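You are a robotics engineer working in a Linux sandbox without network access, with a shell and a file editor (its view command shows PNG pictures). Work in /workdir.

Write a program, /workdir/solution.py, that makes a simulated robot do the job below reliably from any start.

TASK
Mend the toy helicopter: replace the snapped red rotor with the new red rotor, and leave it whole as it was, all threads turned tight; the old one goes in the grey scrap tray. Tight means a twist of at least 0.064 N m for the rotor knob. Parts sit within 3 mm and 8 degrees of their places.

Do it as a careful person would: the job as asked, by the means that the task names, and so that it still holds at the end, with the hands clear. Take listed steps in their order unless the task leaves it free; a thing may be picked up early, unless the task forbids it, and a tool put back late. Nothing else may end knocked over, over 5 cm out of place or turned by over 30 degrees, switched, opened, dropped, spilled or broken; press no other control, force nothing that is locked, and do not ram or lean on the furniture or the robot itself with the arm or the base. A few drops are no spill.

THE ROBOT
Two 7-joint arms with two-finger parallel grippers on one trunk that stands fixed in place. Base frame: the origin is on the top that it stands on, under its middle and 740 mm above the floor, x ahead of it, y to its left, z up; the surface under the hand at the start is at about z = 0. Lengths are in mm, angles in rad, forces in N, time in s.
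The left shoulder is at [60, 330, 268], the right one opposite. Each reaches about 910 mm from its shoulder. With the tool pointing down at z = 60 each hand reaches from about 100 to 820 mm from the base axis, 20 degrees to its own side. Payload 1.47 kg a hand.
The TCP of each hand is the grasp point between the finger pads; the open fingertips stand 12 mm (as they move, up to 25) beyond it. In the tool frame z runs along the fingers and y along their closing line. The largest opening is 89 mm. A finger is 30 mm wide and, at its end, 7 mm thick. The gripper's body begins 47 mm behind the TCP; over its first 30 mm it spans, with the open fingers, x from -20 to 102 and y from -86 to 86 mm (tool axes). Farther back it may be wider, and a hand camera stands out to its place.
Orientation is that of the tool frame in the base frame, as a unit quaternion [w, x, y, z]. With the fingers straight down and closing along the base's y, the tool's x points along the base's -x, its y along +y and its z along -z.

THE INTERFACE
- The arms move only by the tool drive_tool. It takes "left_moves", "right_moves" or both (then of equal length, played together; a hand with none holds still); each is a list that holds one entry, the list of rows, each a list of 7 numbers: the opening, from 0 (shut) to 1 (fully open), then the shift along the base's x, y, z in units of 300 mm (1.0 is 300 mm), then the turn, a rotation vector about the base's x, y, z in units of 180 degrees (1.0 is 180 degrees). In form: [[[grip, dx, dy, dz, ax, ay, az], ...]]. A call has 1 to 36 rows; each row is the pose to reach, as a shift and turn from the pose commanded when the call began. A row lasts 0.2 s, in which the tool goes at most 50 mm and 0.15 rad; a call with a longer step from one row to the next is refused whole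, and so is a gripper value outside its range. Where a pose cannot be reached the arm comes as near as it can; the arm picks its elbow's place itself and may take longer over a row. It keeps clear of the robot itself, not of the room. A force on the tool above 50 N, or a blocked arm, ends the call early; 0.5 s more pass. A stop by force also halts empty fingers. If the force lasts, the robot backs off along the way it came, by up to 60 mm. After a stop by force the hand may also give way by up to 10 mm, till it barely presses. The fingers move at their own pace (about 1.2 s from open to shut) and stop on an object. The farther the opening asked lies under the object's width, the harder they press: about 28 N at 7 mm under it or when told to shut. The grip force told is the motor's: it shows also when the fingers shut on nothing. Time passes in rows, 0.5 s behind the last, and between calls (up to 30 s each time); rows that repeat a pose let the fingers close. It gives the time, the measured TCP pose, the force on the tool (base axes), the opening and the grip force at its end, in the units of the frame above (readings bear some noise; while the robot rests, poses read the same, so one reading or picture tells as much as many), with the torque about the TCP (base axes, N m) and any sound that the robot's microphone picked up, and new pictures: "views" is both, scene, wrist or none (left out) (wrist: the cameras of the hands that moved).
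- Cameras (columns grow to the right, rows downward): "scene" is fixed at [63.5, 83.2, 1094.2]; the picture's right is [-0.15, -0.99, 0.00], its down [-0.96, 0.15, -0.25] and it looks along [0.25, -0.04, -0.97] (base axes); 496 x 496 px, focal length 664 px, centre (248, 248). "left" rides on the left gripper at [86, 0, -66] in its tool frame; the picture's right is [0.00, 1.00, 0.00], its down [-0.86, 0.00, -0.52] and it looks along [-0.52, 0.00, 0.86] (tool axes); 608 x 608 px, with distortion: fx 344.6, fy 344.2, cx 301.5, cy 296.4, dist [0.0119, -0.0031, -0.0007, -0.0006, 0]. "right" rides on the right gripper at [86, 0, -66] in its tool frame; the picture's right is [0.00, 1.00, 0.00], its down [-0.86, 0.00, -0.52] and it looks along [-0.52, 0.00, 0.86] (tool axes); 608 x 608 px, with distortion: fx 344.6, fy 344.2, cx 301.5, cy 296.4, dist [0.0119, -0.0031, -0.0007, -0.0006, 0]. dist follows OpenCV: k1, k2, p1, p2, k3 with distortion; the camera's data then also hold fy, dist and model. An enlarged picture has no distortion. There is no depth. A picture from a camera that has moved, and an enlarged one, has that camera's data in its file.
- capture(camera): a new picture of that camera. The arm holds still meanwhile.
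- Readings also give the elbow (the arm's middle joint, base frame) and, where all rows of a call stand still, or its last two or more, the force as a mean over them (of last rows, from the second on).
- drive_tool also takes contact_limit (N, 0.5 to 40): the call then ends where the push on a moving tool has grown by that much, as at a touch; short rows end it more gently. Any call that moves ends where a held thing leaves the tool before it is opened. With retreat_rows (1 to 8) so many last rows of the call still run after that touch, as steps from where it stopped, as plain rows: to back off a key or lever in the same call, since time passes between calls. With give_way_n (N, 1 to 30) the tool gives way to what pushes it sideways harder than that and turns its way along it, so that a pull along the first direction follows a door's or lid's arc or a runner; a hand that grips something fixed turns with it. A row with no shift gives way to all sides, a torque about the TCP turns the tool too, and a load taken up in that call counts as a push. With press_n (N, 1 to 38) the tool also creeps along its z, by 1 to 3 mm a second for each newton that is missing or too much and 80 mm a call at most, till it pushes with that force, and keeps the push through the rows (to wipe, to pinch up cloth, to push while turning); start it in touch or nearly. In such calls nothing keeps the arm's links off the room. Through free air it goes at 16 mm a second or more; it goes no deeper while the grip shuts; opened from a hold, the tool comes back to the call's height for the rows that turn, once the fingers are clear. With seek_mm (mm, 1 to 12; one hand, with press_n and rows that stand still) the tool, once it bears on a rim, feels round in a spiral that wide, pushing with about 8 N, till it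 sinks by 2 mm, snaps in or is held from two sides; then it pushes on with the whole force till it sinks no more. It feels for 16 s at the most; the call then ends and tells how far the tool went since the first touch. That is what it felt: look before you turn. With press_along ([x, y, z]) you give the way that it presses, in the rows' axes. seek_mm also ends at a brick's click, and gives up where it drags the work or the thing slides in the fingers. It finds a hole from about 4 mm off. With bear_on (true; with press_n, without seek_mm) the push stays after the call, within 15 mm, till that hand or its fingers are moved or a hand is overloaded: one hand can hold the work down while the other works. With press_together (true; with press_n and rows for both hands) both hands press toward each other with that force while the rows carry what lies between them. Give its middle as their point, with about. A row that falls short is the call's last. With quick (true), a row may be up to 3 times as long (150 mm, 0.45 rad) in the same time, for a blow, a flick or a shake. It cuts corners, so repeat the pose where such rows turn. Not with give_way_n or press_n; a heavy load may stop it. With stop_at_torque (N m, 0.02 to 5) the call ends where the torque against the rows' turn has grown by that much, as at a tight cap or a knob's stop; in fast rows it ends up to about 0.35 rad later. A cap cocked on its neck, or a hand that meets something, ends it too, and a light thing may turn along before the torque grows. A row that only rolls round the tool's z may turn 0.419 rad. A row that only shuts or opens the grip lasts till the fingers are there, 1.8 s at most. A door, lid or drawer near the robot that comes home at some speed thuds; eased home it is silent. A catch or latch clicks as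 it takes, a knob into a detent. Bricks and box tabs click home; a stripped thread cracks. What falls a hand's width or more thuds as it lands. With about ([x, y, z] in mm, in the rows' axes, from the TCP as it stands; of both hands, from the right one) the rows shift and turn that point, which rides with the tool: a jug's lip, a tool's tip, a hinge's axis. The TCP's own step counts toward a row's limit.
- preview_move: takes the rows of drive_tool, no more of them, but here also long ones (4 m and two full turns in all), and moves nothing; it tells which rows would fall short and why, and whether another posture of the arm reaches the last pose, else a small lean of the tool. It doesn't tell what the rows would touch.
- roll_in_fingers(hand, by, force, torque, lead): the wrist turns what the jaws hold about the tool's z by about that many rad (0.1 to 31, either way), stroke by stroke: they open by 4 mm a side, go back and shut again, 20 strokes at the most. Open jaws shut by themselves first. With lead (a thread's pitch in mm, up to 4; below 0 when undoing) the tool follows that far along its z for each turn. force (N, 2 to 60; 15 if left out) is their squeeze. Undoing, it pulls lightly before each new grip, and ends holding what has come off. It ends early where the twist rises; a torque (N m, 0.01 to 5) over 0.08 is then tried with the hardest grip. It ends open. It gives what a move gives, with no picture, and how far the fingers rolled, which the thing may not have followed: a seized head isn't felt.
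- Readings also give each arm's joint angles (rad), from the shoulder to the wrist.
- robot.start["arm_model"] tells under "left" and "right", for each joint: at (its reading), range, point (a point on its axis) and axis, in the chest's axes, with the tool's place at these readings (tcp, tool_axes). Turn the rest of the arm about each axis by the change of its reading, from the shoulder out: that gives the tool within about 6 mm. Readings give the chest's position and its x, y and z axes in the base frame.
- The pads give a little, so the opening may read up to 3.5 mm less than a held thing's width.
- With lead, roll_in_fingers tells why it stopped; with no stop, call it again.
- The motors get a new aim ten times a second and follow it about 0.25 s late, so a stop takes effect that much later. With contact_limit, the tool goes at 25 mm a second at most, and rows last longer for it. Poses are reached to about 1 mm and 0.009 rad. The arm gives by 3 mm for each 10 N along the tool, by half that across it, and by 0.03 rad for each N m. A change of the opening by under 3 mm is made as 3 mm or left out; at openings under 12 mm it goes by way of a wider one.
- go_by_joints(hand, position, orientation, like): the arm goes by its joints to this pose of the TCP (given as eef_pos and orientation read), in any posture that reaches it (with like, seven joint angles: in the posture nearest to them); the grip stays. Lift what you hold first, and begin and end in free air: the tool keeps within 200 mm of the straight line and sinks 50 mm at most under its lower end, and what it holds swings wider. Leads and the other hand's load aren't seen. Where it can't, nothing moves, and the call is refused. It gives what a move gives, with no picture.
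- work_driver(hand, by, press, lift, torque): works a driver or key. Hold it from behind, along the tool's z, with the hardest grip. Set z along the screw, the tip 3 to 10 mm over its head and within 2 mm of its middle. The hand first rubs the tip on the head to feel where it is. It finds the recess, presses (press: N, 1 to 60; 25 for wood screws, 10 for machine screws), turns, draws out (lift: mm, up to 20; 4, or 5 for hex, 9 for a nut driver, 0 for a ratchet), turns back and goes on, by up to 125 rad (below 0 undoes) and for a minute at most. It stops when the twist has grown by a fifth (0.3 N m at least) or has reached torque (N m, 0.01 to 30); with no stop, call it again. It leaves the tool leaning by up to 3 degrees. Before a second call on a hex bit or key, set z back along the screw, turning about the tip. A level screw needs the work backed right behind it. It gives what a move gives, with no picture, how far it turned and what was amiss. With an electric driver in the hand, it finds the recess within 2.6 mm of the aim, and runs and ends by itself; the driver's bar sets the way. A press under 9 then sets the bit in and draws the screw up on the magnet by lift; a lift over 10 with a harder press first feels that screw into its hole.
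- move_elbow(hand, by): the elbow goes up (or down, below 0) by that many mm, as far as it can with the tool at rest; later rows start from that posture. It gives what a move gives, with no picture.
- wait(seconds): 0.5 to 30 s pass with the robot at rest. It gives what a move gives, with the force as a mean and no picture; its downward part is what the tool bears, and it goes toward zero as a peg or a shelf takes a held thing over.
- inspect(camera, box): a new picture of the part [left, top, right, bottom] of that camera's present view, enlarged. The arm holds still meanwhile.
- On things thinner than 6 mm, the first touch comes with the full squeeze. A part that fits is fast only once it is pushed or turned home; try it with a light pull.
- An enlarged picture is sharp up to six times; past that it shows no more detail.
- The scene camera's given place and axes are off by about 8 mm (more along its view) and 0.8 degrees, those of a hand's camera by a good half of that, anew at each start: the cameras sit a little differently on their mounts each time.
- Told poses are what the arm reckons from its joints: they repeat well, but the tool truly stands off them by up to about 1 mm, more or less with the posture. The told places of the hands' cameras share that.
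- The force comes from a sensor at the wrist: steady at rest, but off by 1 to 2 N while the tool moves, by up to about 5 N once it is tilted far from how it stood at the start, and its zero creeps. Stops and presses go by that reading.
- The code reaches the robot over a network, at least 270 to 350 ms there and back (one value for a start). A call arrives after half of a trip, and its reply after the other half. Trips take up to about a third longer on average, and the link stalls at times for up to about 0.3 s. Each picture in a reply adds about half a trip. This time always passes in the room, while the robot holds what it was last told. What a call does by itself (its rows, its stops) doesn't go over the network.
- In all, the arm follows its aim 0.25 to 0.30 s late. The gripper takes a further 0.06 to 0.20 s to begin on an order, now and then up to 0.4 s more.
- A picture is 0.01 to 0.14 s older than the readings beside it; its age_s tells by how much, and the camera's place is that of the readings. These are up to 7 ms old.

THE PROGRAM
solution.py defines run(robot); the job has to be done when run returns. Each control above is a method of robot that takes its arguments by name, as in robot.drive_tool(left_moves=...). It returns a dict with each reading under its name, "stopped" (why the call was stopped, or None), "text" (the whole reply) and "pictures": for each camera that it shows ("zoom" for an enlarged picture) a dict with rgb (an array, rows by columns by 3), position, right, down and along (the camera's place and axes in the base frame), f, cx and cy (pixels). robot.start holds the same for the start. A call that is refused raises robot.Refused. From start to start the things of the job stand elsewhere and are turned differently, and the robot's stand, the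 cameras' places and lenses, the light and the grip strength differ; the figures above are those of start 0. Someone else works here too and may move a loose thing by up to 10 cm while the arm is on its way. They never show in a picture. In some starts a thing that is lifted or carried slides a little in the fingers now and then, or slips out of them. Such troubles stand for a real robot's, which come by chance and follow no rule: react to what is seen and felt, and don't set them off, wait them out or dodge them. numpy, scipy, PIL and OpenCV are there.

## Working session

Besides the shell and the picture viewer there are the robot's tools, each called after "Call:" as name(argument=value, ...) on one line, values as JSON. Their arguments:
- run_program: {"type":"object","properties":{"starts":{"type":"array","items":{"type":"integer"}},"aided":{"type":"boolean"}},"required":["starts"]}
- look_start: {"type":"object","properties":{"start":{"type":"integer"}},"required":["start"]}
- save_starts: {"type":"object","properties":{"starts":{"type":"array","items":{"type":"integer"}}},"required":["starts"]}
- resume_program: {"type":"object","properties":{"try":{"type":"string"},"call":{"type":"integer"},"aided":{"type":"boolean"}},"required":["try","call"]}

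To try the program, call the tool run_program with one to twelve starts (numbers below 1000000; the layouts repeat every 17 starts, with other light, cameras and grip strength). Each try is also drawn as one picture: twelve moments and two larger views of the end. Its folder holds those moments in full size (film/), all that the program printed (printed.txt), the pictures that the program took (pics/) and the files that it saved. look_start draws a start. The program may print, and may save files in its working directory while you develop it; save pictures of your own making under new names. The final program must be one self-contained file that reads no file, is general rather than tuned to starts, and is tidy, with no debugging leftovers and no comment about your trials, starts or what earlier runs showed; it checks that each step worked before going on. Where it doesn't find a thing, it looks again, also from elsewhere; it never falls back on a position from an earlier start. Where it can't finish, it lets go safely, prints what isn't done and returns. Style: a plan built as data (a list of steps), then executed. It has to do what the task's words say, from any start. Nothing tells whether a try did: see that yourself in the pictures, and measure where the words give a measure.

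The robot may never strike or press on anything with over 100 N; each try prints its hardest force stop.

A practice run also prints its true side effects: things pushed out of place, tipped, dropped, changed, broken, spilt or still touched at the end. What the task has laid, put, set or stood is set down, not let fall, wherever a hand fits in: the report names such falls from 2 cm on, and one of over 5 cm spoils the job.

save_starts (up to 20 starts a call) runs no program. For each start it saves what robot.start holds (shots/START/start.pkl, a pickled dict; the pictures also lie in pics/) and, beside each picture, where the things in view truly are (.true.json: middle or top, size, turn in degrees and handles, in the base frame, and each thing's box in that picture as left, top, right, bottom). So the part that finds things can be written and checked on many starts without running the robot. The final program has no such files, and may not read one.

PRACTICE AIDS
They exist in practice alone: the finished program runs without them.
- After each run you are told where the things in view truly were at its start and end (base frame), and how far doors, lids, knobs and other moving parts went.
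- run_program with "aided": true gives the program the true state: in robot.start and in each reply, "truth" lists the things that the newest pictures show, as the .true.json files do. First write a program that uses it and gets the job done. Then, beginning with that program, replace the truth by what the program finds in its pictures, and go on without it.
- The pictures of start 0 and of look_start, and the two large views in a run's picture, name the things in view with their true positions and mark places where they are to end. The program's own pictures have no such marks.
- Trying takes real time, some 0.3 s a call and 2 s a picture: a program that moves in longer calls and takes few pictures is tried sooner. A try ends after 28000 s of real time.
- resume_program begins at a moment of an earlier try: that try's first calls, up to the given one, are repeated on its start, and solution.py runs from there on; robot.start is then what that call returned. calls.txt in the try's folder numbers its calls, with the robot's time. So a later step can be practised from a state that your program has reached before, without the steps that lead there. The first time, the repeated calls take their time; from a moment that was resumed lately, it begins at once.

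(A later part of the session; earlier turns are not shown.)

Call:
run_program(starts=[0,1,2,3,4,5,6,8,10,11,12,15], aided=true)

```text
start 0: the program ran to its end; ended at 794 s after 433 calls; force stops 3, the hardest at 81 N; side effects: heli rotor top is still touched; heli knob is still touched; picture: runs/017_start0/film.png
truly, at the start (base frame, mm): toy helicopter middle [178.0, -7.0, 61.0], turned -122.0 degrees; new red rotor middle [351.0, -154.0, 11.0], turned -81.0 degrees; yellow rotor middle [159.0, -38.0, 103.0], turned -14.0 degrees; rotor knob middle [159.0, -38.0, 119.0], turned -122.0 degrees; snapped red rotor middle [162.0, -23.0, 73.0], turned -102.0 degrees; heli tray left top [347.0, 234.0, 4.0], turned -98.0 degrees; teal painting t-shirt middle [563.0, 170.0, 37.0], its own corners (two of the hem, then the upper outer ends) [[483.0, 171.0, 2.0], [557.0, 182.0, 1.0], [612.0, 77.0, 1.0], [509.0, 253.0, 1.0]], the middle of its top edge [647.0, 157.0, 5.0], 19% lying open; grey scrap tray middle [347.0, 234.0, 10.0], turned -98.0 degrees; helicopter leaflet middle [614.0, -196.0, 133.0], turned -95.0 degrees; cream spares tray middle [351.0, -154.0, 7.0], turned -81.0 degrees
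truly, at the end (base frame, mm): toy helicopter middle [330.0, -250.0, 277.0], turned -57.0 degrees; new red rotor middle [350.0, -281.0, 289.0], turned 144.0 degrees; rotor spacer middle [350.0, -281.0, 304.0], turned -59.0 degrees; yellow rotor middle [350.0, -281.0, 319.0], turned 49.0 degrees; rotor knob middle [350.0, -280.0, 340.0], turned -104.0 degrees; snapped red rotor middle [351.0, 249.0, 11.0], turned -97.0 degrees; heli tray left top [347.0, 234.0, 4.0], turned -98.0 degrees; cream spares tray middle [351.0, -154.0, 7.0], turned -81.0 degrees; teal painting t-shirt middle [563.0, 170.0, 37.0], its own corners (two of the hem, then the upper outer ends) [[483.0, 171.0, 2.0], [557.0, 182.0, 1.0], [612.0, 77.0, 1.0], [509.0, 253.0, 1.0]], the middle of its top edge [647.0, 157.0, 5.0], 19% lying open; helicopter leaflet middle [614.0, -196.0, 133.0], turned -95.0 degrees; grey scrap tray middle [347.0, 234.0, 10.0], turned -98.0 degrees
start the knob on its thread: the thread hasn't caught
start the knob on its thread: the helicopter isn't to be seen
set the part down: stopped in row 3 (right hand): the force on the tool passed its limit at 81 N (the readings are from after the stop); the commanded pose is now the measured one
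start the knob on its thread: the helicopter isn't to be seen
set the part down: stopped in row 3 (right hand): the force on the tool passed its limit at 63 N (the readings are from after the stop); the commanded pose is now the measured one
start the knob on its thread: the helicopter isn't to be seen
set the part down: stopped in row 3 (right hand): the force on the tool passed its limit at 74 N (the readings are from after the stop); the commanded pose is now the measured one
Not done: start the knob on its thread; screw the knob down; tighten the knob; stand the helicopter as it stood; turn both rotors true; move the hand clear.

start 1: the program ran to its end; ended at 811 s after 458 calls; force stops 1, the hardest at 62 N; side effects: heli rotor top is still touched; heli knob is still touched; picture: runs/017_start1/film.png
truly, at the start (base frame, mm): toy helicopter middle [223.0, 113.0, 61.0], turned -104.0 degrees; new red rotor middle [294.0, -145.0, 11.0], turned -99.0 degrees; yellow rotor middle [214.0, 77.0, 103.0], turned 3.0 degrees; rotor knob middle [214.0, 77.0, 119.0], turned -104.0 degrees; snapped red rotor middle [212.0, 92.0, 73.0], turned -84.0 degrees; helicopter leaflet middle [534.0, -175.0, 133.0], turned -86.0 degrees; grey scrap tray middle [276.0, 414.0, 10.0], turned -105.0 degrees; teal painting t-shirt middle [513.0, 220.0, 37.0], its own corners (two of the hem, then the upper outer ends) [[433.0, 221.0, 2.0], [507.0, 232.0, 1.0], [562.0, 127.0, 1.0], [459.0, 303.0, 1.0]], the middle of its top edge [598.0, 207.0, 5.0], 19% lying open; cream spares tray middle [294.0, -145.0, 7.0], turned -99.0 degrees
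truly, at the end (base frame, mm): toy helicopter middle [388.0, -281.0, 278.0], turned 179.0 degrees; new red rotor middle [351.0, -280.0, 290.0], turned -160.0 degrees; rotor spacer middle [352.0, -280.0, 305.0], turned -180.0 degrees; yellow rotor middle [351.0, -280.0, 320.0], turned -73.0 degrees; rotor knob middle [351.0, -280.0, 342.0], turned -76.0 degrees; snapped red rotor middle [273.0, 400.0, 11.0], turned 75.0 degrees; heli tray left top [276.0, 414.0, 4.0], turned -105.0 degrees; helicopter leaflet middle [534.0, -175.0, 133.0], turned -86.0 degrees; cream spares tray middle [294.0, -145.0, 7.0], turned -99.0 degrees; grey scrap tray middle [276.0, 414.0, 10.0], turned -105.0 degrees; teal painting t-shirt middle [513.0, 220.0, 37.0], its own corners (two of the hem, then the upper outer ends) [[433.0, 221.0, 2.0], [507.0, 232.0, 1.0], [562.0, 127.0, 1.0], [459.0, 303.0, 1.0]], the middle of its top edge [598.0, 207.0, 5.0], 19% lying open
start the knob on its thread: the knob doesn't go home on the mast
start the knob on its thread: the knob doesn't go home on the mast
start the knob on its thread: the knob doesn't go home on the mast
start the knob on its thread: the thread hasn't caught
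set the part down: stopped in row 3 (right hand): the force on the tool passed its limit at 62 N (the readings are from after the stop); the commanded pose is now the measured one
Not done: start the knob on its thread; screw the knob down; tighten the knob; stand the helicopter as it stood; turn both rotors true; move the hand clear.

start 2: the program ran to its end; ended at 820 s after 444 calls; force stops 3, the hardest at 210 N; side effects: heli rotor top is still touched; heli knob is still touched; picture: runs/017_start2/film.png
truly, at the start (base frame, mm): toy helicopter middle [229.0, 84.0, 61.0], turned -143.0 degrees; new red rotor middle [334.0, -196.0, 11.0], turned -92.0 degrees; yellow rotor middle [199.0, 61.0, 103.0], turned -35.0 degrees; rotor knob middle [199.0, 61.0, 119.0], turned -143.0 degrees; snapped red rotor middle [208.0, 74.0, 73.0], turned -123.0 degrees; heli tray left top [374.0, 358.0, 4.0], turned -86.0 degrees; helicopter leaflet middle [562.0, -238.0, 133.0], turned -101.0 degrees; grey scrap tray middle [374.0, 358.0, 10.0], turned -86.0 degrees; teal painting t-shirt middle [563.0, 171.0, 37.0], its own corners (two of the hem, then the upper outer ends) [[483.0, 172.0, 2.0], [557.0, 182.0, 1.0], [612.0, 77.0, 1.0], [509.0, 254.0, 1.0]], the middle of its top edge [647.0, 157.0, 5.0], 19% lying open; cream spares tray middle [334.0, -196.0, 7.0], turned -92.0 degrees
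truly, at the end (base frame, mm): toy helicopter middle [336.0, -244.0, 277.0], turned -72.0 degrees; new red rotor middle [347.0, -278.0, 290.0], turned -50.0 degrees; rotor spacer middle [348.0, -278.0, 305.0], turned 108.0 degrees; yellow rotor middle [348.0, -279.0, 320.0], turned 36.0 degrees; rotor knob middle [348.0, -278.0, 341.0], turned -105.0 degrees; snapped red rotor middle [378.0, 344.0, 11.0], turned 94.0 degrees; heli tray left top [374.0, 358.0, 4.0], turned -86.0 degrees; helicopter leaflet middle [562.0, -238.0, 133.0], turned -101.0 degrees; cream spares tray middle [334.0, -196.0, 7.0], turned -92.0 degrees; grey scrap tray middle [374.0, 358.0, 10.0], turned -86.0 degrees; teal painting t-shirt middle [563.0, 171.0, 37.0], its own corners (two of the hem, then the upper outer ends) [[483.0, 172.0, 2.0], [557.0, 182.0, 1.0], [612.0, 77.0, 1.0], [509.0, 254.0, 1.0]], the middle of its top edge [647.0, 157.0, 5.0], 19% lying open
start the knob on its thread: the knob doesn't go home on the mast
start the knob on its thread: the thread hasn't caught
set the part down: stopped in row 3 (right hand): the force on the tool passed its limit at 70 N (the readings are from after the stop); the commanded pose is now the measured one
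start the knob on its thread: the helicopter isn't to be seen
set the part down: stopped in row 3 (right hand): the force on the tool passed its limit at 210 N (the readings are from after the stop); the commanded pose is now the measured one
start the knob on its thread: the helicopter isn't to be seen
set the part down: stopped in row 3 (right hand): the force on the tool passed its limit at 71 N (the readings are from after the stop); the commanded pose is now the measured one
Not done: start the knob on its thread; screw the knob down; tighten the knob; stand the helicopter as it stood; turn both rotors true; move the hand clear.

start 3: the program ran to its end; ended at 825 s after 462 calls; force stops 3, the hardest at 91 N; side effects: heli rotor top is still touched; heli knob is still touched; picture: runs/017_start3/film.png
truly, at the start (base frame, mm): toy helicopter middle [229.0, 95.0, 61.0], turned -97.0 degrees; new red rotor middle [309.0, -196.0, 11.0], turned -88.0 degrees; rotor spacer middle [225.0, 58.0, 88.0], turned -97.0 degrees; yellow rotor middle [225.0, 58.0, 103.0], turned 11.0 degrees; rotor knob middle [225.0, 58.0, 119.0], turned -97.0 degrees; snapped red rotor middle [221.0, 73.0, 73.0], turned -77.0 degrees; heli tray left top [277.0, 375.0, 4.0], turned -56.0 degrees; helicopter leaflet middle [552.0, -195.0, 133.0], turned -99.0 degrees; grey scrap tray middle [277.0, 375.0, 10.0], turned -56.0 degrees; teal painting t-shirt middle [513.0, 221.0, 37.0], its own corners (two of the hem, then the upper outer ends) [[433.0, 222.0, 2.0], [507.0, 232.0, 1.0], [562.0, 127.0, 1.0], [459.0, 304.0, 1.0]], the middle of its top edge [597.0, 207.0, 5.0], 19% lying open; cream spares tray middle [309.0, -196.0, 7.0], turned -88.0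 degrees
truly, at the end (base frame, mm): toy helicopter middle [317.0, -259.0, 279.0], turned -31.0 degrees; new red rotor middle [349.0, -278.0, 291.0], turned -8.0 degrees; rotor spacer middle [349.0, -278.0, 306.0], turned -26.0 degrees; yellow rotor middle [349.0, -278.0, 321.0], turned 76.0 degrees; rotor knob middle [349.0, -278.0, 342.0], turned -78.0 degrees; snapped red rotor middle [273.0, 389.0, 11.0], turned -56.0 degrees; heli tray left top [277.0, 375.0, 4.0], turned -56.0 degrees; helicopter leaflet middle [552.0, -195.0, 133.0], turned -99.0 degrees; cream spares tray middle [309.0, -197.0, 7.0], turned -88.0 degrees; grey scrap tray middle [277.0, 375.0, 10.0], turned -56.0 degrees; teal painting t-shirt middle [513.0, 221.0, 37.0], its own corners (two of the hem, then the upper outer ends) [[433.0, 222.0, 2.0], [507.0, 232.0, 1.0], [562.0, 127.0, 1.0], [459.0, 304.0, 1.0]], the middle of its top edge [597.0, 207.0, 5.0], 19% lying open
mount the new rotor: the new rotor has missed the mast's tip
start the knob on its thread: the thread hasn't caught
start the knob on its thread: the helicopter isn't to be seen
set the part down: stopped in row 3 (right hand): the force on the tool passed its limit at 67 N (the readings are from after the stop); the commanded pose is now the measured one
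start the knob on its thread: the helicopter isn't to be seen
set the part down: stopped in row 3 (right hand): the force on the tool passed its limit at 69 N (the readings are from after the stop); the commanded pose is now the measured one
start the knob on its thread: the helicopter isn't to be seen
set the part down: stopped in row 3 (right hand): the force on the tool passed its limit at 91 N (the readings are from after the stop); the commanded pose is now the measured one
Not done: start the knob on its thread; screw the knob down; tighten the knob; stand the helicopter as it stood; turn both rotors true; move the hand clear.

start 4: the program ran to its end; ended at 854 s after 458 calls; force stops 3, the hardest at 82 N; side effects: heli rotor top is still touched; heli knob is still touched; picture: runs/017_start4/film.png
truly, at the start (base frame, mm): toy helicopter middle [285.0, 151.0, 61.0], turned -141.0 degrees; new red rotor middle [363.0, -134.0, 11.0], turned -89.0 degrees; rotor spacer middle [256.0, 128.0, 88.0], turned -141.0 degrees; yellow rotor middle [256.0, 128.0, 103.0], turned -33.0 degrees; rotor knob middle [256.0, 128.0, 119.0], turned -141.0 degrees; snapped red rotor middle [264.0, 141.0, 73.0], turned -121.0 degrees; heli tray left top [344.0, 447.0, 4.0], turned -93.0 degrees; grey scrap tray middle [344.0, 447.0, 10.0], turned -93.0 degrees; helicopter leaflet middle [597.0, -65.0, 133.0], turned -86.0 degrees; teal painting t-shirt middle [563.0, 270.0, 37.0], its own corners (two of the hem, then the upper outer ends) [[483.0, 271.0, 2.0], [557.0, 282.0, 1.0], [612.0, 177.0, 1.0], [509.0, 353.0, 1.0]], the middle of its top edge [648.0, 257.0, 5.0], 19% lying open; cream spares tray middle [363.0, -134.0, 7.0], turned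 -89.0 degrees
truly, at the end (base frame, mm): toy helicopter middle [338.0, -244.0, 278.0], turned -75.0 degrees; new red rotor middle [349.0, -279.0, 290.0], turned -50.0 degrees; rotor spacer middle [349.0, -279.0, 305.0], turned 100.0 degrees; yellow rotor middle [349.0, -279.0, 320.0], turned 36.0 degrees; rotor knob middle [348.0, -279.0, 341.0], turned -74.0 degrees; snapped red rotor middle [346.0, 431.0, 11.0], turned 88.0 degrees; heli tray left top [344.0, 447.0, 4.0], turned -93.0 degrees; grey scrap tray middle [344.0, 447.0, 10.0], turned -93.0 degrees; cream spares tray middle [363.0, -134.0, 7.0], turned -89.0 degrees; teal painting t-shirt middle [563.0, 270.0, 37.0], its own corners (two of the hem, then the upper outer ends) [[483.0, 271.0, 2.0], [557.0, 282.0, 1.0], [612.0, 177.0, 1.0], [509.0, 353.0, 1.0]], the middle of its top edge [648.0, 257.0, 5.0], 19% lying open; helicopter leaflet middle [597.0, -65.0, 133.0], turned -86.0 degrees
start the knob on its thread: the thread hasn't caught
start the knob on its thread: the helicopter isn't to be seen
set the part down: stopped in row 3 (right hand): the force on the tool passed its limit at 62 N (the readings are from after the stop); the commanded pose is now the measured one
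start the knob on its thread: the helicopter isn't to be seen
set the part down: stopped in row 3 (right hand): the force on the tool passed its limit at 82 N (the readings are from after the stop); the commanded pose is now the measured one
start the knob on its thread: the helicopter isn't to be seen
set the part down: stopped in row 3 (right hand): the force on the tool passed its limit at 82 N (the readings are from after the stop); the commanded pose is now the measured one
Not done: start the knob on its thread; screw the knob down; tighten the knob; stand the helicopter as it stood; turn both rotors true; move the hand clear.

start 5: the program ran to its end; ended at 878 s after 461 calls; force stops 3, the hardest at 248 N; side effects: heli rotor top is still touched; heli knob is still touched; picture: runs/017_start5/film.png
truly, at the start (base frame, mm): toy helicopter middle [195.0, 117.0, 61.0], turned -41.0 degrees; new red rotor middle [355.0, -229.0, 11.0], turned -74.0 degrees; yellow rotor middle [223.0, 93.0, 103.0], turned 67.0 degrees; rotor knob middle [223.0, 93.0, 119.0], turned -41.0 degrees; snapped red rotor middle [208.0, 98.0, 73.0], turned -21.0 degrees; heli tray left top [314.0, 368.0, 4.0], turned -80.0 degrees; helicopter leaflet middle [575.0, -166.0, 133.0], turned -89.0 degrees; teal painting t-shirt middle [563.0, 171.0, 37.0], its own corners (two of the hem, then the upper outer ends) [[483.0, 172.0, 2.0], [557.0, 182.0, 1.0], [612.0, 77.0, 1.0], [509.0, 254.0, 1.0]], the middle of its top edge [647.0, 157.0, 5.0], 19% lying open; grey scrap tray middle [314.0, 368.0, 10.0], turned -80.0 degrees; cream spares tray middle [355.0, -229.0, 7.0], turned -74.0 degrees
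truly, at the end (base frame, mm): toy helicopter middle [318.0, -298.0, 280.0], turned 30.0 degrees; new red rotor middle [351.0, -280.0, 292.0], turned -127.0 degrees; rotor spacer middle [351.0, -280.0, 307.0], turned 31.0 degrees; yellow rotor middle [351.0, -279.0, 322.0], turned 142.0 degrees; rotor knob middle [351.0, -280.0, 343.0], turned -5.0 degrees; snapped red rotor middle [315.0, 384.0, 11.0], turned -80.0 degrees; heli tray left top [314.0, 368.0, 4.0], turned -80.0 degrees; cream spares tray middle [355.0, -229.0, 7.0], turned -74.0 degrees; helicopter leaflet middle [575.0, -166.0, 133.0], turned -89.0 degrees; grey scrap tray middle [314.0, 368.0, 10.0], turned -80.0 degrees
mount the spacer: the spacer has missed the mast's tip
start the knob on its thread: the thread hasn't caught
start the knob on its thread: the helicopter isn't to be seen
set the part down: stopped in row 3 (right hand): the force on the tool passed its limit at 61 N (the readings are from after the stop); the commanded pose is now the measured one
start the knob on its thread: the helicopter isn't to be seen
set the part down: stopped in row 3 (right hand): the force on the tool passed its limit at 248 N (the readings are from after the stop); the commanded pose is now the measured one
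start the knob on its thread: the helicopter isn't to be seen
set the part down: stopped in row 3 (right hand): the force on the tool passed its limit at 84 N (the readings are from after the stop); the commanded pose is now the measured one
Not done: start the knob on its thread; screw the knob down; tighten the knob; stand the helicopter as it stood; turn both rotors true; move the hand clear.

start 6: the program ran to its end; ended at 1633 s after 932 calls; force stops 0; side effects: none; picture: runs/017_start6/film.png
truly, at the start (base frame, mm): toy helicopter middle [262.0, 129.0, 61.0], turned -94.0 degrees; new red rotor middle [248.0, -143.0, 11.0], turned -90.0 degrees; rotor spacer middle [259.0, 93.0, 88.0], turned -94.0 degrees; yellow rotor middle [259.0, 93.0, 103.0], turned 14.0 degrees; rotor knob middle [259.0, 93.0, 119.0], turned -94.0 degrees; snapped red rotor middle [255.0, 107.0, 73.0], turned -74.0 degrees; heli tray left top [269.0, 405.0, 4.0], turned -101.0 degrees; helicopter leaflet middle [496.0, -155.0, 133.0], turned -87.0 degrees; teal painting t-shirt middle [463.0, 270.0, 37.0], its own corners (two of the hem, then the upper outer ends) [[383.0, 271.0, 2.0], [457.0, 282.0, 1.0], [512.0, 177.0, 1.0], [409.0, 353.0, 1.0]], the middle of its top edge [548.0, 257.0, 5.0], 19% lying open; cream spares tray middle [248.0, -143.0, 7.0], turned -90.0 degrees; grey scrap tray middle [269.0, 405.0, 10.0], turned -101.0 degrees
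truly, at the end (base frame, mm): toy helicopter middle [251.0, 103.0, 61.0], turned 131.0 degrees; new red rotor middle [248.0, -143.0, 11.0], turned -90.0 degrees; rotor spacer middle [226.0, 130.0, 88.0], turned -15.0 degrees; yellow rotor middle [227.0, 130.0, 103.0], turned -167.0 degrees; rotor knob middle [227.0, 131.0, 125.0], turned -9.0 degrees; snapped red rotor middle [211.0, 129.0, 73.0], turned 5.0 degrees; heli tray left top [269.0, 405.0, 4.0], turned -101.0 degrees; helicopter leaflet middle [496.0, -155.0, 133.0], turned -87.0 degrees; teal painting t-shirt middle [463.0, 270.0, 37.0], its own corners (two of the hem, then the upper outer ends) [[383.0, 271.0, 2.0], [457.0, 282.0, 1.0], [512.0, 177.0, 1.0], [409.0, 353.0, 1.0]], the middle of its top edge [548.0, 257.0, 5.0], 19% lying open; cream spares tray middle [248.0, -143.0, 7.0], turned -90.0 degrees; grey scrap tray middle [269.0, 405.0, 10.0], turned -101.0 degrees
unscrew the knob: the knob doesn't come off
unscrew the knob: the knob doesn't come off
unscrew the knob: the knob doesn't come off
unscrew the knob: the knob doesn't come off
Not done: unscrew the knob; lay the knob aside; lay the yellow rotor aside; lay the spacer aside; change to the hand that reaches the scrap tray; calibrate that hand's camera; put the snapped rotor in the scrap tray; change to the right hand; mount the new rotor; turn the new rotor true; mount the spacer; mount the yellow rotor; start the knob on its thread; screw the knob down; tighten the knob; stand the helicopter as it stood; turn both rotors true; move the hand clear.

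start 8: the program ran to its end; ended at 784 s after 447 calls; force stops 3, the hardest at 158 N; side effects: heli rotor top is still touched; heli knob is still touched; picture: runs/017_start8/film.png
truly, at the start (base frame, mm): toy helicopter middle [187.0, 13.0, 61.0], turned -122.0 degrees; new red rotor middle [279.0, -242.0, 11.0], turned -99.0 degrees; rotor spacer middle [168.0, -19.0, 88.0], turned -122.0 degrees; yellow rotor middle [168.0, -19.0, 103.0], turned -14.0 degrees; rotor knob middle [168.0, -19.0, 119.0], turned -122.0 degrees; snapped red rotor middle [171.0, -4.0, 73.0], turned -102.0 degrees; heli tray left top [298.0, 309.0, 4.0], turned -76.0 degrees; teal painting t-shirt middle [513.0, 120.0, 37.0], its own corners (two of the hem, then the upper outer ends) [[433.0, 121.0, 2.0], [507.0, 132.0, 1.0], [562.0, 27.0, 1.0], [459.0, 203.0, 1.0]], the middle of its top edge [597.0, 107.0, 5.0], 19% lying open; helicopter leaflet middle [538.0, -215.0, 133.0], turned -83.0 degrees; grey scrap tray middle [298.0, 309.0, 10.0], turned -76.0 degrees; cream spares tray middle [279.0, -242.0, 7.0], turned -99.0 degrees
truly, at the end (base frame, mm): toy helicopter middle [330.0, -248.0, 277.0], turned -59.0 degrees; new red rotor middle [348.0, -279.0, 290.0], turned -36.0 degrees; rotor spacer middle [348.0, -279.0, 305.0], turned -59.0 degrees; yellow rotor middle [349.0, -280.0, 320.0], turned 48.0 degrees; rotor knob middle [349.0, -279.0, 341.0], turned -105.0 degrees; snapped red rotor middle [297.0, 325.0, 11.0], turned -76.0 degrees; heli tray left top [298.0, 309.0, 4.0], turned -76.0 degrees; helicopter leaflet middle [538.0, -215.0, 133.0], turned -83.0 degrees; cream spares tray middle [279.0, -242.0, 7.0], turned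 -99.0 degrees; grey scrap tray middle [298.0, 309.0, 10.0], turned -76.0 degrees; teal painting t-shirt middle [513.0, 120.0, 37.0], its own corners (two of the hem, then the upper outer ends) [[433.0, 121.0, 2.0], [507.0, 132.0, 1.0], [562.0, 27.0, 1.0], [459.0, 203.0, 1.0]], the middle of its top edge [597.0, 107.0, 5.0], 19% lying open
start the knob on its thread: the thread hasn't caught
start the knob on its thread: the helicopter isn't to be seen
set the part down: stopped in row 3 (right hand): the force on the tool passed its limit at 68 N (the readings are from after the stop); the commanded pose is now the measured one
start the knob on its thread: the helicopter isn't to be seen
set the part down: stopped in row 3 (right hand): the force on the tool passed its limit at 65 N (the readings are from after the stop); the commanded pose is now the measured one
start the knob on its thread: the helicopter isn't to be seen
set the part down: stopped in row 3 (right hand): the force on the tool passed its limit at 158 N (the readings are from after the stop); the commanded pose is now the measured one
Not done: start the knob on its thread; screw the knob down; tighten the knob; stand the helicopter as it stood; turn both rotors true; move the hand clear.

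start 10: the program ran to its end; ended at 97 s after 48 calls; force stops 0; side effects: none; picture: runs/017_start10/film.png
truly, at the start (base frame, mm): toy helicopter middle [261.0, 185.0, 61.0], turned -73.0 degrees; new red rotor middle [345.0, -62.0, 11.0], turned -109.0 degrees; rotor spacer middle [272.0, 150.0, 88.0], turned -73.0 degrees; yellow rotor middle [272.0, 150.0, 103.0], turned 35.0 degrees; rotor knob middle [272.0, 150.0, 119.0], turned -73.0 degrees; snapped red rotor middle [262.0, 162.0, 73.0], turned -53.0 degrees; heli tray left top [362.0, 433.0, 4.0], turned -104.0 degrees; grey scrap tray middle [362.0, 433.0, 10.0], turned -104.0 degrees; teal painting t-shirt middle [563.0, 270.0, 37.0], its own corners (two of the hem, then the upper outer ends) [[483.0, 271.0, 2.0], [557.0, 282.0, 1.0], [612.0, 177.0, 1.0], [509.0, 353.0, 1.0]], the middle of its top edge [648.0, 257.0, 5.0], 19% lying open; cream spares tray middle [345.0, -62.0, 7.0], turned -109.0 degrees; helicopter leaflet middle [576.0, -157.0, 133.0], turned -93.0 degrees
truly, at the end (base frame, mm): toy helicopter middle [261.0, 185.0, 61.0], turned -73.0 degrees; new red rotor middle [345.0, -62.0, 11.0], turned -109.0 degrees; rotor spacer middle [272.0, 150.0, 88.0], turned -73.0 degrees; yellow rotor middle [272.0, 150.0, 103.0], turned 35.0 degrees; rotor knob middle [272.0, 150.0, 119.0], turned -73.0 degrees; snapped red rotor middle [262.0, 162.0, 73.0], turned -53.0 degrees; heli tray left top [362.0, 433.0, 4.0], turned -104.0 degrees; teal painting t-shirt middle [563.0, 270.0, 37.0], its own corners (two of the hem, then the upper outer ends) [[483.0, 271.0, 2.0], [557.0, 282.0, 1.0], [612.0, 177.0, 1.0], [509.0, 353.0, 1.0]], the middle of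 its top edge [648.0, 257.0, 5.0], 19% lying open; helicopter leaflet middle [576.0, -157.0, 133.0], turned -93.0 degrees; grey scrap tray middle [362.0, 433.0, 10.0], turned -104.0 degrees; cream spares tray middle [345.0, -62.0, 7.0], turned -109.0 degrees
find the helicopter, the new rotor and the scrap tray: the helicopter isn't to be seen
find the helicopter, the new rotor and the scrap tray: the helicopter isn't to be seen
find the helicopter, the new rotor and the scrap tray: the helicopter isn't to be seen
find the helicopter, the new rotor and the scrap tray: the helicopter isn't to be seen
Not done: find the helicopter, the new rotor and the scrap tray; calibrate the camera; note how the rotors stand; loosen the knob; unscrew the knob; lay the knob aside; lay the yellow rotor aside; lay the spacer aside; change to the hand that reaches the scrap tray; calibrate that hand's camera; put the snapped rotor in the scrap tray; change to the right hand; mount the new rotor; turn the new rotor true; mount the spacer; mount the yellow rotor; start the knob on its thread; screw the knob down; tighten the knob; stand the helicopter as it stood; turn both rotors true; move the hand clear.

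start 11: the program ran to its end; ended at 868 s after 501 calls; force stops 0; side effects: none; picture: runs/017_start11/film.png
truly, at the start (base frame, mm): toy helicopter middle [277.0, 150.0, 61.0], turned -156.0 degrees; new red rotor middle [292.0, -210.0, 11.0], turned -96.0 degrees; rotor spacer middle [243.0, 135.0, 88.0], turned -156.0 degrees; yellow rotor middle [243.0, 135.0, 103.0], turned -48.0 degrees; rotor knob middle [243.0, 135.0, 119.0], turned -156.0 degrees; snapped red rotor middle [254.0, 146.0, 73.0], turned -136.0 degrees; heli tray left top [259.0, 368.0, 4.0], turned -84.0 degrees; helicopter leaflet middle [513.0, -143.0, 133.0], turned -94.0 degrees; teal painting t-shirt middle [513.0, 220.0, 37.0], its own corners (two of the hem, then the upper outer ends) [[433.0, 221.0, 2.0], [507.0, 232.0, 1.0], [562.0, 127.0, 1.0], [459.0, 303.0, 1.0]], the middle of its top edge [598.0, 207.0, 5.0], 19% lying open; grey scrap tray middle [259.0, 368.0, 10.0], turned -84.0 degrees; cream spares tray middle [292.0, -210.0, 7.0], turned -96.0 degrees
truly, at the end (base frame, mm): toy helicopter middle [273.0, 154.0, 61.0], turned -155.0 degrees; new red rotor middle [239.0, 138.0, 73.0], turned -131.0 degrees; rotor spacer middle [240.0, 138.0, 88.0], turned 25.0 degrees; yellow rotor middle [239.0, 138.0, 103.0], turned -45.0 degrees; rotor knob middle [239.0, 138.0, 119.0], turned 45.0 degrees; snapped red rotor middle [264.0, 355.0, 11.0], turned 96.0 degrees; heli tray left top [259.0, 368.0, 4.0], turned -84.0 degrees; helicopter leaflet middle [513.0, -143.0, 133.0], turned -94.0 degrees; cream spares tray middle [292.0, -210.0, 7.0], turned -96.0 degrees; grey scrap tray middle [259.0, 368.0, 10.0], turned -84.0 degrees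; teal painting t-shirt middle [513.0, 220.0, 37.0], its own corners (two of the hem, then the upper outer ends) [[433.0, 221.0, 2.0], [507.0, 232.0, 1.0], [562.0, 127.0, 1.0], [459.0, 303.0, 1.0]], the middle of its top edge [598.0, 207.0, 5.0], 19% lying open
The helicopter is mended.

start 12: the program ran to its end; ended at 807 s after 458 calls; force stops 3, the hardest at 86 N; side effects: heli rotor top is still touched; heli knob is still touched; picture: runs/017_start12/film.png
truly, at the start (base frame, mm): toy helicopter middle [327.0, 149.0, 61.0], turned -112.0 degrees; new red rotor middle [358.0, -123.0, 11.0], turned -101.0 degrees; yellow rotor middle [314.0, 115.0, 103.0], turned -4.0 degrees; rotor knob middle [314.0, 115.0, 119.0], turned -112.0 degrees; snapped red rotor middle [314.0, 131.0, 73.0], turned -92.0 degrees; heli tray left top [304.0, 484.0, 4.0], turned -83.0 degrees; helicopter leaflet middle [572.0, -114.0, 133.0], turned -91.0 degrees; cream spares tray middle [358.0, -123.0, 7.0], turned -101.0 degrees; teal painting t-shirt middle [563.0, 271.0, 37.0], its own corners (two of the hem, then the upper outer ends) [[483.0, 272.0, 2.0], [557.0, 282.0, 1.0], [612.0, 177.0, 1.0], [509.0, 354.0, 1.0]], the middle of its top edge [647.0, 257.0, 5.0], 19% lying open; grey scrap tray middle [304.0, 484.0, 10.0], turned -83.0 degrees
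truly, at the end (base frame, mm): toy helicopter middle [312.0, -263.0, 280.0], turned -25.0 degrees; new red rotor middle [347.0, -279.0, 291.0], turned -3.0 degrees; rotor spacer middle [347.0, -279.0, 306.0], turned -32.0 degrees; yellow rotor middle [349.0, -279.0, 321.0], turned 77.0 degrees; rotor knob middle [349.0, -279.0, 342.0], turned -34.0 degrees; snapped red rotor middle [307.0, 469.0, 11.0], turned 96.0 degrees; heli tray left top [304.0, 484.0, 4.0], turned -83.0 degrees; grey scrap tray middle [304.0, 484.0, 10.0], turned -83.0 degrees; cream spares tray middle [358.0, -123.0, 7.0], turned -101.0 degrees; helicopter leaflet middle [572.0, -114.0, 133.0], turned -91.0 degrees; teal painting t-shirt middle [563.0, 271.0, 37.0], its own corners (two of the hem, then the upper outer ends) [[483.0, 272.0, 2.0], [557.0, 282.0, 1.0], [612.0, 177.0, 1.0], [509.0, 354.0, 1.0]], the middle of its top edge [647.0, 257.0, 5.0], 19% lying open
start the knob on its thread: the thread hasn't caught
start the knob on its thread: the helicopter isn't to be seen
set the part down: stopped in row 3 (right hand): the force on the tool passed its limit at 86 N (the readings are from after the stop); the commanded pose is now the measured one
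start the knob on its thread: the helicopter isn't to be seen
set the part down: stopped in row 3 (right hand): the force on the tool passed its limit at 64 N (the readings are from after the stop); the commanded pose is now the measured one
start the knob on its thread: the helicopter isn't to be seen
set the part down: stopped in row 3 (right hand): the force on the tool passed its limit at 67 N (the readings are from after the stop); the commanded pose is now the measured one
Not done: start the knob on its thread; screw the knob down; tighten the knob; stand the helicopter as it stood; turn both rotors true; move the hand clear.

start 15: the program ran to its end; ended at 127 s after 62 calls; force stops 0; side effects: none; picture: runs/017_start15/film.png
truly, at the start (base frame, mm): toy helicopter middle [167.0, 114.0, 61.0], turned -64.0 degrees; new red rotor middle [287.0, -114.0, 11.0], turned -84.0 degrees; yellow rotor middle [183.0, 81.0, 103.0], turned 44.0 degrees; rotor knob middle [183.0, 81.0, 119.0], turned -64.0 degrees; snapped red rotor middle [172.0, 91.0, 73.0], turned -44.0 degrees; helicopter leaflet middle [519.0, -70.0, 133.0], turned -88.0 degrees; teal painting t-shirt middle [463.0, 271.0, 37.0], its own corners (two of the hem, then the upper outer ends) [[383.0, 272.0, 2.0], [457.0, 282.0, 1.0], [512.0, 177.0, 1.0], [409.0, 354.0, 1.0]], the middle of its top edge [547.0, 257.0, 5.0], 19% lying open; grey scrap tray middle [243.0, 477.0, 10.0], turned -64.0 degrees; cream spares tray middle [287.0, -114.0, 7.0], turned -84.0 degrees
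truly, at the end (base frame, mm): toy helicopter middle [167.0, 114.0, 61.0], turned -64.0 degrees; new red rotor middle [287.0, -114.0, 11.0], turned -84.0 degrees; rotor spacer middle [183.0, 81.0, 88.0], turned -64.0 degrees; yellow rotor middle [183.0, 81.0, 103.0], turned 44.0 degrees; rotor knob middle [183.0, 81.0, 119.0], turned -64.0 degrees; snapped red rotor middle [172.0, 91.0, 73.0], turned -44.0 degrees; helicopter leaflet middle [519.0, -70.0, 133.0], turned -88.0 degrees; teal painting t-shirt middle [463.0, 271.0, 37.0], its own corners (two of the hem, then the upper outer ends) [[383.0, 272.0, 2.0], [457.0, 282.0, 1.0], [512.0, 177.0, 1.0], [409.0, 354.0, 1.0]], the middle of its top edge [547.0, 257.0, 5.0], 19% lying open; cream spares tray middle [287.0, -114.0, 7.0], turned -84.0 degrees; grey scrap tray middle [243.0, 477.0, 10.0], turned -64.0 degrees
find the helicopter, the new rotor and the scrap tray: the new rotor isn't to be seen
find the helicopter, the new rotor and the scrap tray: the new rotor isn't to be seen
find the helicopter, the new rotor and the scrap tray: the new rotor isn't to be seen
find the helicopter, the new rotor and the scrap tray: the new rotor isn't to be seen
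Not done: find the helicopter, the new rotor and the scrap tray; calibrate the camera; note how the rotors stand; loosen the knob; unscrew the knob; lay the knob aside; lay the yellow rotor aside; lay the spacer aside; change to the hand that reaches the scrap tray; calibrate that hand's camera; put the snapped rotor in the scrap tray; change to the right hand; mount the new rotor; turn the new rotor true; mount the spacer; mount the yellow rotor; start the knob on its thread; screw the knob down; tighten the knob; stand the helicopter as it stood; turn both rotors true; move the hand clear.
```

```bash
cd /workdir/dev; for s in 0 1 2 3 4 5 8 11 12; do echo "## $s"; sed -n '/== start the knob/,$p' ../runs/017_start$s/trace.txt | grep -E "steady_push|touch_down|turn_knob|knob_holds|^start" | awk '{print} /knob_holds/{exit}' | cut -c1-90 | tr -s ' ' | tr '\n' '|'; echo; done
```

```text
## 0
 349 steady_push -0.30 | 354 touch_down 144.60 z 144.7 F [0.3, -0.1, -0.3] Tz 0.03 w 27.3| 356 steady_push -1.80 | 358 turn_knob None z 143.9 F [0.0, -0.1, 2.8] Tz 0.04 w 27.3| 361 steady_push -2.10 | 363 steady_push -1.70 | 363 knob_holds False |
## 1
 366 steady_push 0.40 | 369 touch_down 146.90 z 146.7 F [0.4, -0.6, 0.8] Tz 0.00 w 27.7|start the knob on its thread: the knob doesn't go home on the mast| 377 steady_push 0.60 | 380 touch_down 146.60 z 146.5 F [0.6, -0.5, 0.7] Tz -0.01 w 27.7|start the knob on its thread: the knob doesn't go home on the mast| 386 steady_push 0.30 | 392 touch_down 26.80 z 26.8 F [0.6, -0.4, 0.3] Tz -0.01 w 27.7| 407 steady_push 0.40 | 410 touch_down 146.70 z 146.5 F [0.7, -0.7, 0.6] Tz 0.00 w 27.7|start the knob on its thread: the knob doesn't go home on the mast| 416 steady_push 0.40 | 422 touch_down 26.80 z 26.9 F [0.3, -0.6, 0.8] Tz -0.01 w 27.7| 437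 steady_push 0.30 | 441 touch_down 146.90 z 146.4 F [0.2, -0.3, -0.8] Tz -0.02 w 27.7| 443 steady_push -1.20 | 445 turn_knob None z 143.9 F [0.2, -0.4, 0.4] Tz 0.01 w 27.7| 448 steady_push -1.20 | 450 steady_push -1.10 | 450 knob_holds False |
## 2
 367 steady_push -0.10 | 370 touch_down 144.70 z 144.4 F [-0.3, -0.1, 0.3] Tz 0.00 w 27.5|start the knob on its thread: the knob doesn't go home on the mast| 378 steady_push 0.10 | 383 touch_down 142.10 z 142.1 F [0.1, 0.1, 0.5] Tz 0.01 w 27.5| 385 steady_push -1.20 | 387 turn_knob None z 141.3 F [-0.4, 0.4, 3.6] Tz 0.01 w 27.5| 390 steady_push -1.30 | 392 steady_push -1.30 | 392 knob_holds False |
## 3
 377 steady_push -0.40 | 383 touch_down 143.90 z 143.9 F [0.3, -0.7, 0.0] Tz -0.01 w 27.7| 385 steady_push -1.60 | 387 turn_knob None z 143.3 F [0.0, -1.5, 2.6] Tz 0.01 w 27.7| 390 steady_push -1.50 | 392 steady_push -1.40 | 392 knob_holds False |
## 4
 374 steady_push -0.70 | 379 touch_down 144.00 z 144.0 F [0.3, 0.2, 0.1] Tz 0.01 w 27.3| 381 steady_push -1.70 | 383 turn_knob None z 143.3 F [0.1, -0.4, 2.9] Tz -0.01 w 27.3| 386 steady_push -2.20 | 388 steady_push -2.20 | 388 knob_holds False |
## 5
 377 steady_push 0.20 | 382 touch_down 144.30 z 144.5 F [0.2, 1.0, 0.8] Tz 0.01 w 27.6| 384 steady_push -1.10 | 386 turn_knob None z 143.6 F [-0.5, 0.7, 3.3] Tz 0.02 w 27.6| 389 steady_push -1.20 | 391 steady_push -1.20 | 391 knob_holds False |
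## 8
 363 steady_push 0.20 | 368 touch_down 144.80 z 144.5 F [-0.4, -0.4, 0.4] Tz 0.00 w 27.3| 370 steady_push -1.40 | 372 turn_knob None z 143.9 F [-0.4, 0.3, 3.6] Tz 0.01 w 27.3| 375 steady_push -1.50 | 377 steady_push -1.60 | 377 knob_holds False |
## 11
 361 steady_push -0.20 | 364 touch_down 146.40 z 146.0 F [-0.6, -1.0, 0.0] Tz -0.01 w 27.6| 366 steady_push 0.00 | 368 turn_knob None z 143.6 F [-0.2, -0.6, 0.2] Tz -0.01 w 27.6| 371 steady_push -1.30 | 372 knob_holds True |
## 12
 373 steady_push -0.10 | 379 touch_down 144.10 z 144.1 F [0.0, -0.3, 0.4] Tz -0.01 w 27.5| 381 steady_push -1.50 | 383 turn_knob None z 143.4 F [0.6, 0.0, 2.9] Tz 0.01 w 27.5| 386 steady_push -1.40 | 388 steady_push -1.70 | 388 knob_holds False |
```

```bash
cd /workdir/dev; for s in 0 1 2 3 4 5 6 8 11 12; do echo "## $s"; sed -n '/== unscrew/,/== lay the knob/p' ../runs/017_start$s/trace.txt | grep -E "steady_push|knob_holds|fit" | head -44| sed -E 's/.*fit \(\[[-0-9.]+, [-0-9.]+, ([0-9.]+)\].*/z\1/; s/.*steady_push //; s/.*knob_holds //' | tr -s ' ' | tr '\n' ' '; echo; done; for s in 10 15; do grep find_shape ../runs/017_start$s/trace.txt | head -8; done
```

```text
## 0
z111.5 -0.20  z112.0 -0.70  z112.7 -0.70  z113.6 -0.40  z114.1 -0.30  z115.1 -0.70  z115.8 -1.80  True  -0.40  z116.2 -1.70  True  0.00  z117.2 -0.30  -0.60  False  
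## 1
z111.7 0.20  z112.2 0.40  z113.1 0.20  z113.9 0.40  z114.7 0.20  z115.2 0.00  z115.9 -1.30  True  0.30  z116.7 -1.30  True  0.20  z117.5 -0.10  0.10  False  
## 2
z111.5 0.30  z112.2 0.30  z112.7 0.40  z113.4 0.20  z114.2 0.50  z114.9 0.40  z115.7 -1.10  True  0.30  z116.4 -1.10  True  0.30  z116.9 0.30  0.10  False  
## 3
z111.3 -0.20  z112.2 -0.20  z112.5 -0.20  z113.3 -0.10  z114.0 -0.40  z114.9 -0.40  z115.7 -1.40  True  -0.20  z116.4 -1.70  True  -0.10  z117.1 -0.20  -0.40  False  
## 4
z111.2 0.00  z111.9 -0.10  z112.6 -0.10  z113.3 -0.10  z114.0 -0.20  z114.7 0.00  z115.4 -0.20  z116.0 -1.70  True  -0.10  z117.1 -0.60  -0.30  False  
## 5
z111.6 0.40  z112.3 0.30  z112.6 0.40  z113.6 0.50  z114.1 0.50  z114.7 0.30  z115.9 -1.40  True  0.40  z116.4 -1.10  True  0.30  z117.1 0.20  0.10  False  
## 6
z111.6 0.80  z111.9 0.80  z112.7 1.00  z113.3 0.70  z114.0 0.80  z115.0 1.00  z115.5 -0.30  True  1.00  z116.1 -0.60  True  1.70  z117.1 1.10  0.60  True  0.90  z117.1 -0.50  True  0.80  z117.1 -0.70  True  0.70  z117.5 -0.80  True  0.60  z117.5 -0.40  True  0.80  z117.2 -0.40  True  
## 8
z111.4 0.10  z112.1 0.10  z112.6 0.00  z113.5 0.30  z114.2 0.10  z114.9 0.20  z115.9 -1.30  True  0.20  z116.4 -1.20  True  0.10  z117.1 0.10  0.00  False  
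## 11
z111.3 -0.40  z112.0 -0.40  z112.6 -0.50  z113.6 -0.30  z114.1 -0.50  z114.6 -0.50  z115.3 -0.60  z116.2 -2.10  True  -1.00  z117.2 -0.70  -0.60  False  
## 12
z111.6 0.20  z112.1 0.30  z113.0 -0.20  z113.3 -0.10  z113.8 0.30  z115.1 -0.10  z115.6 -1.40  True  0.20  z116.1 -1.40  True  0.00  z116.7 -0.20  -0.40  False  
      7 find_shape ([272.6, 151.8, 96.0], 0.63, 0.51) 
      9 find_shape ([275.5, 146.9, 96.0], 0.58, 0.45) 
      11 find_shape ([461.9, -222.8, 96.0], 1.82, 0.09) 
      18 find_shape ([272.6, 152.3, 96.0], 0.64, 0.50) 
      20 find_shape ([274.9, 147.6, 96.0], 0.58, 0.47) 
      22 find_shape ([461.9, -222.8, 96.0], 1.82, 0.09) 
      29 find_shape ([273.0, 151.7, 96.0], 0.65, 0.50) 
      31 find_shape ([274.2, 148.8, 96.0], 0.60, 0.46) 
      7 find_shape ([168.9, 73.5, 96.0], 0.75, 0.59) 
      9 find_shape ([286.6, -123.7, 2.0], 1.68, 0.40) 
      11 find_shape ([288.6, -149.5, 2.0], 1.67, 0.39) 
      13 find_shape ([287.4, -114.3, 2.0], 1.62, 0.47) 
      21 find_shape ([183.5, 68.8, 96.0], 0.76, 0.65) 
      24 find_shape ([286.7, -124.0, 2.0], 4.82, 0.40) 
      26 find_shape ([283.6, -112.2, 2.0], 1.66, 0.39) 
      28 find_shape ([285.5, -106.0, 2.0], 1.71, 0.39) 
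```

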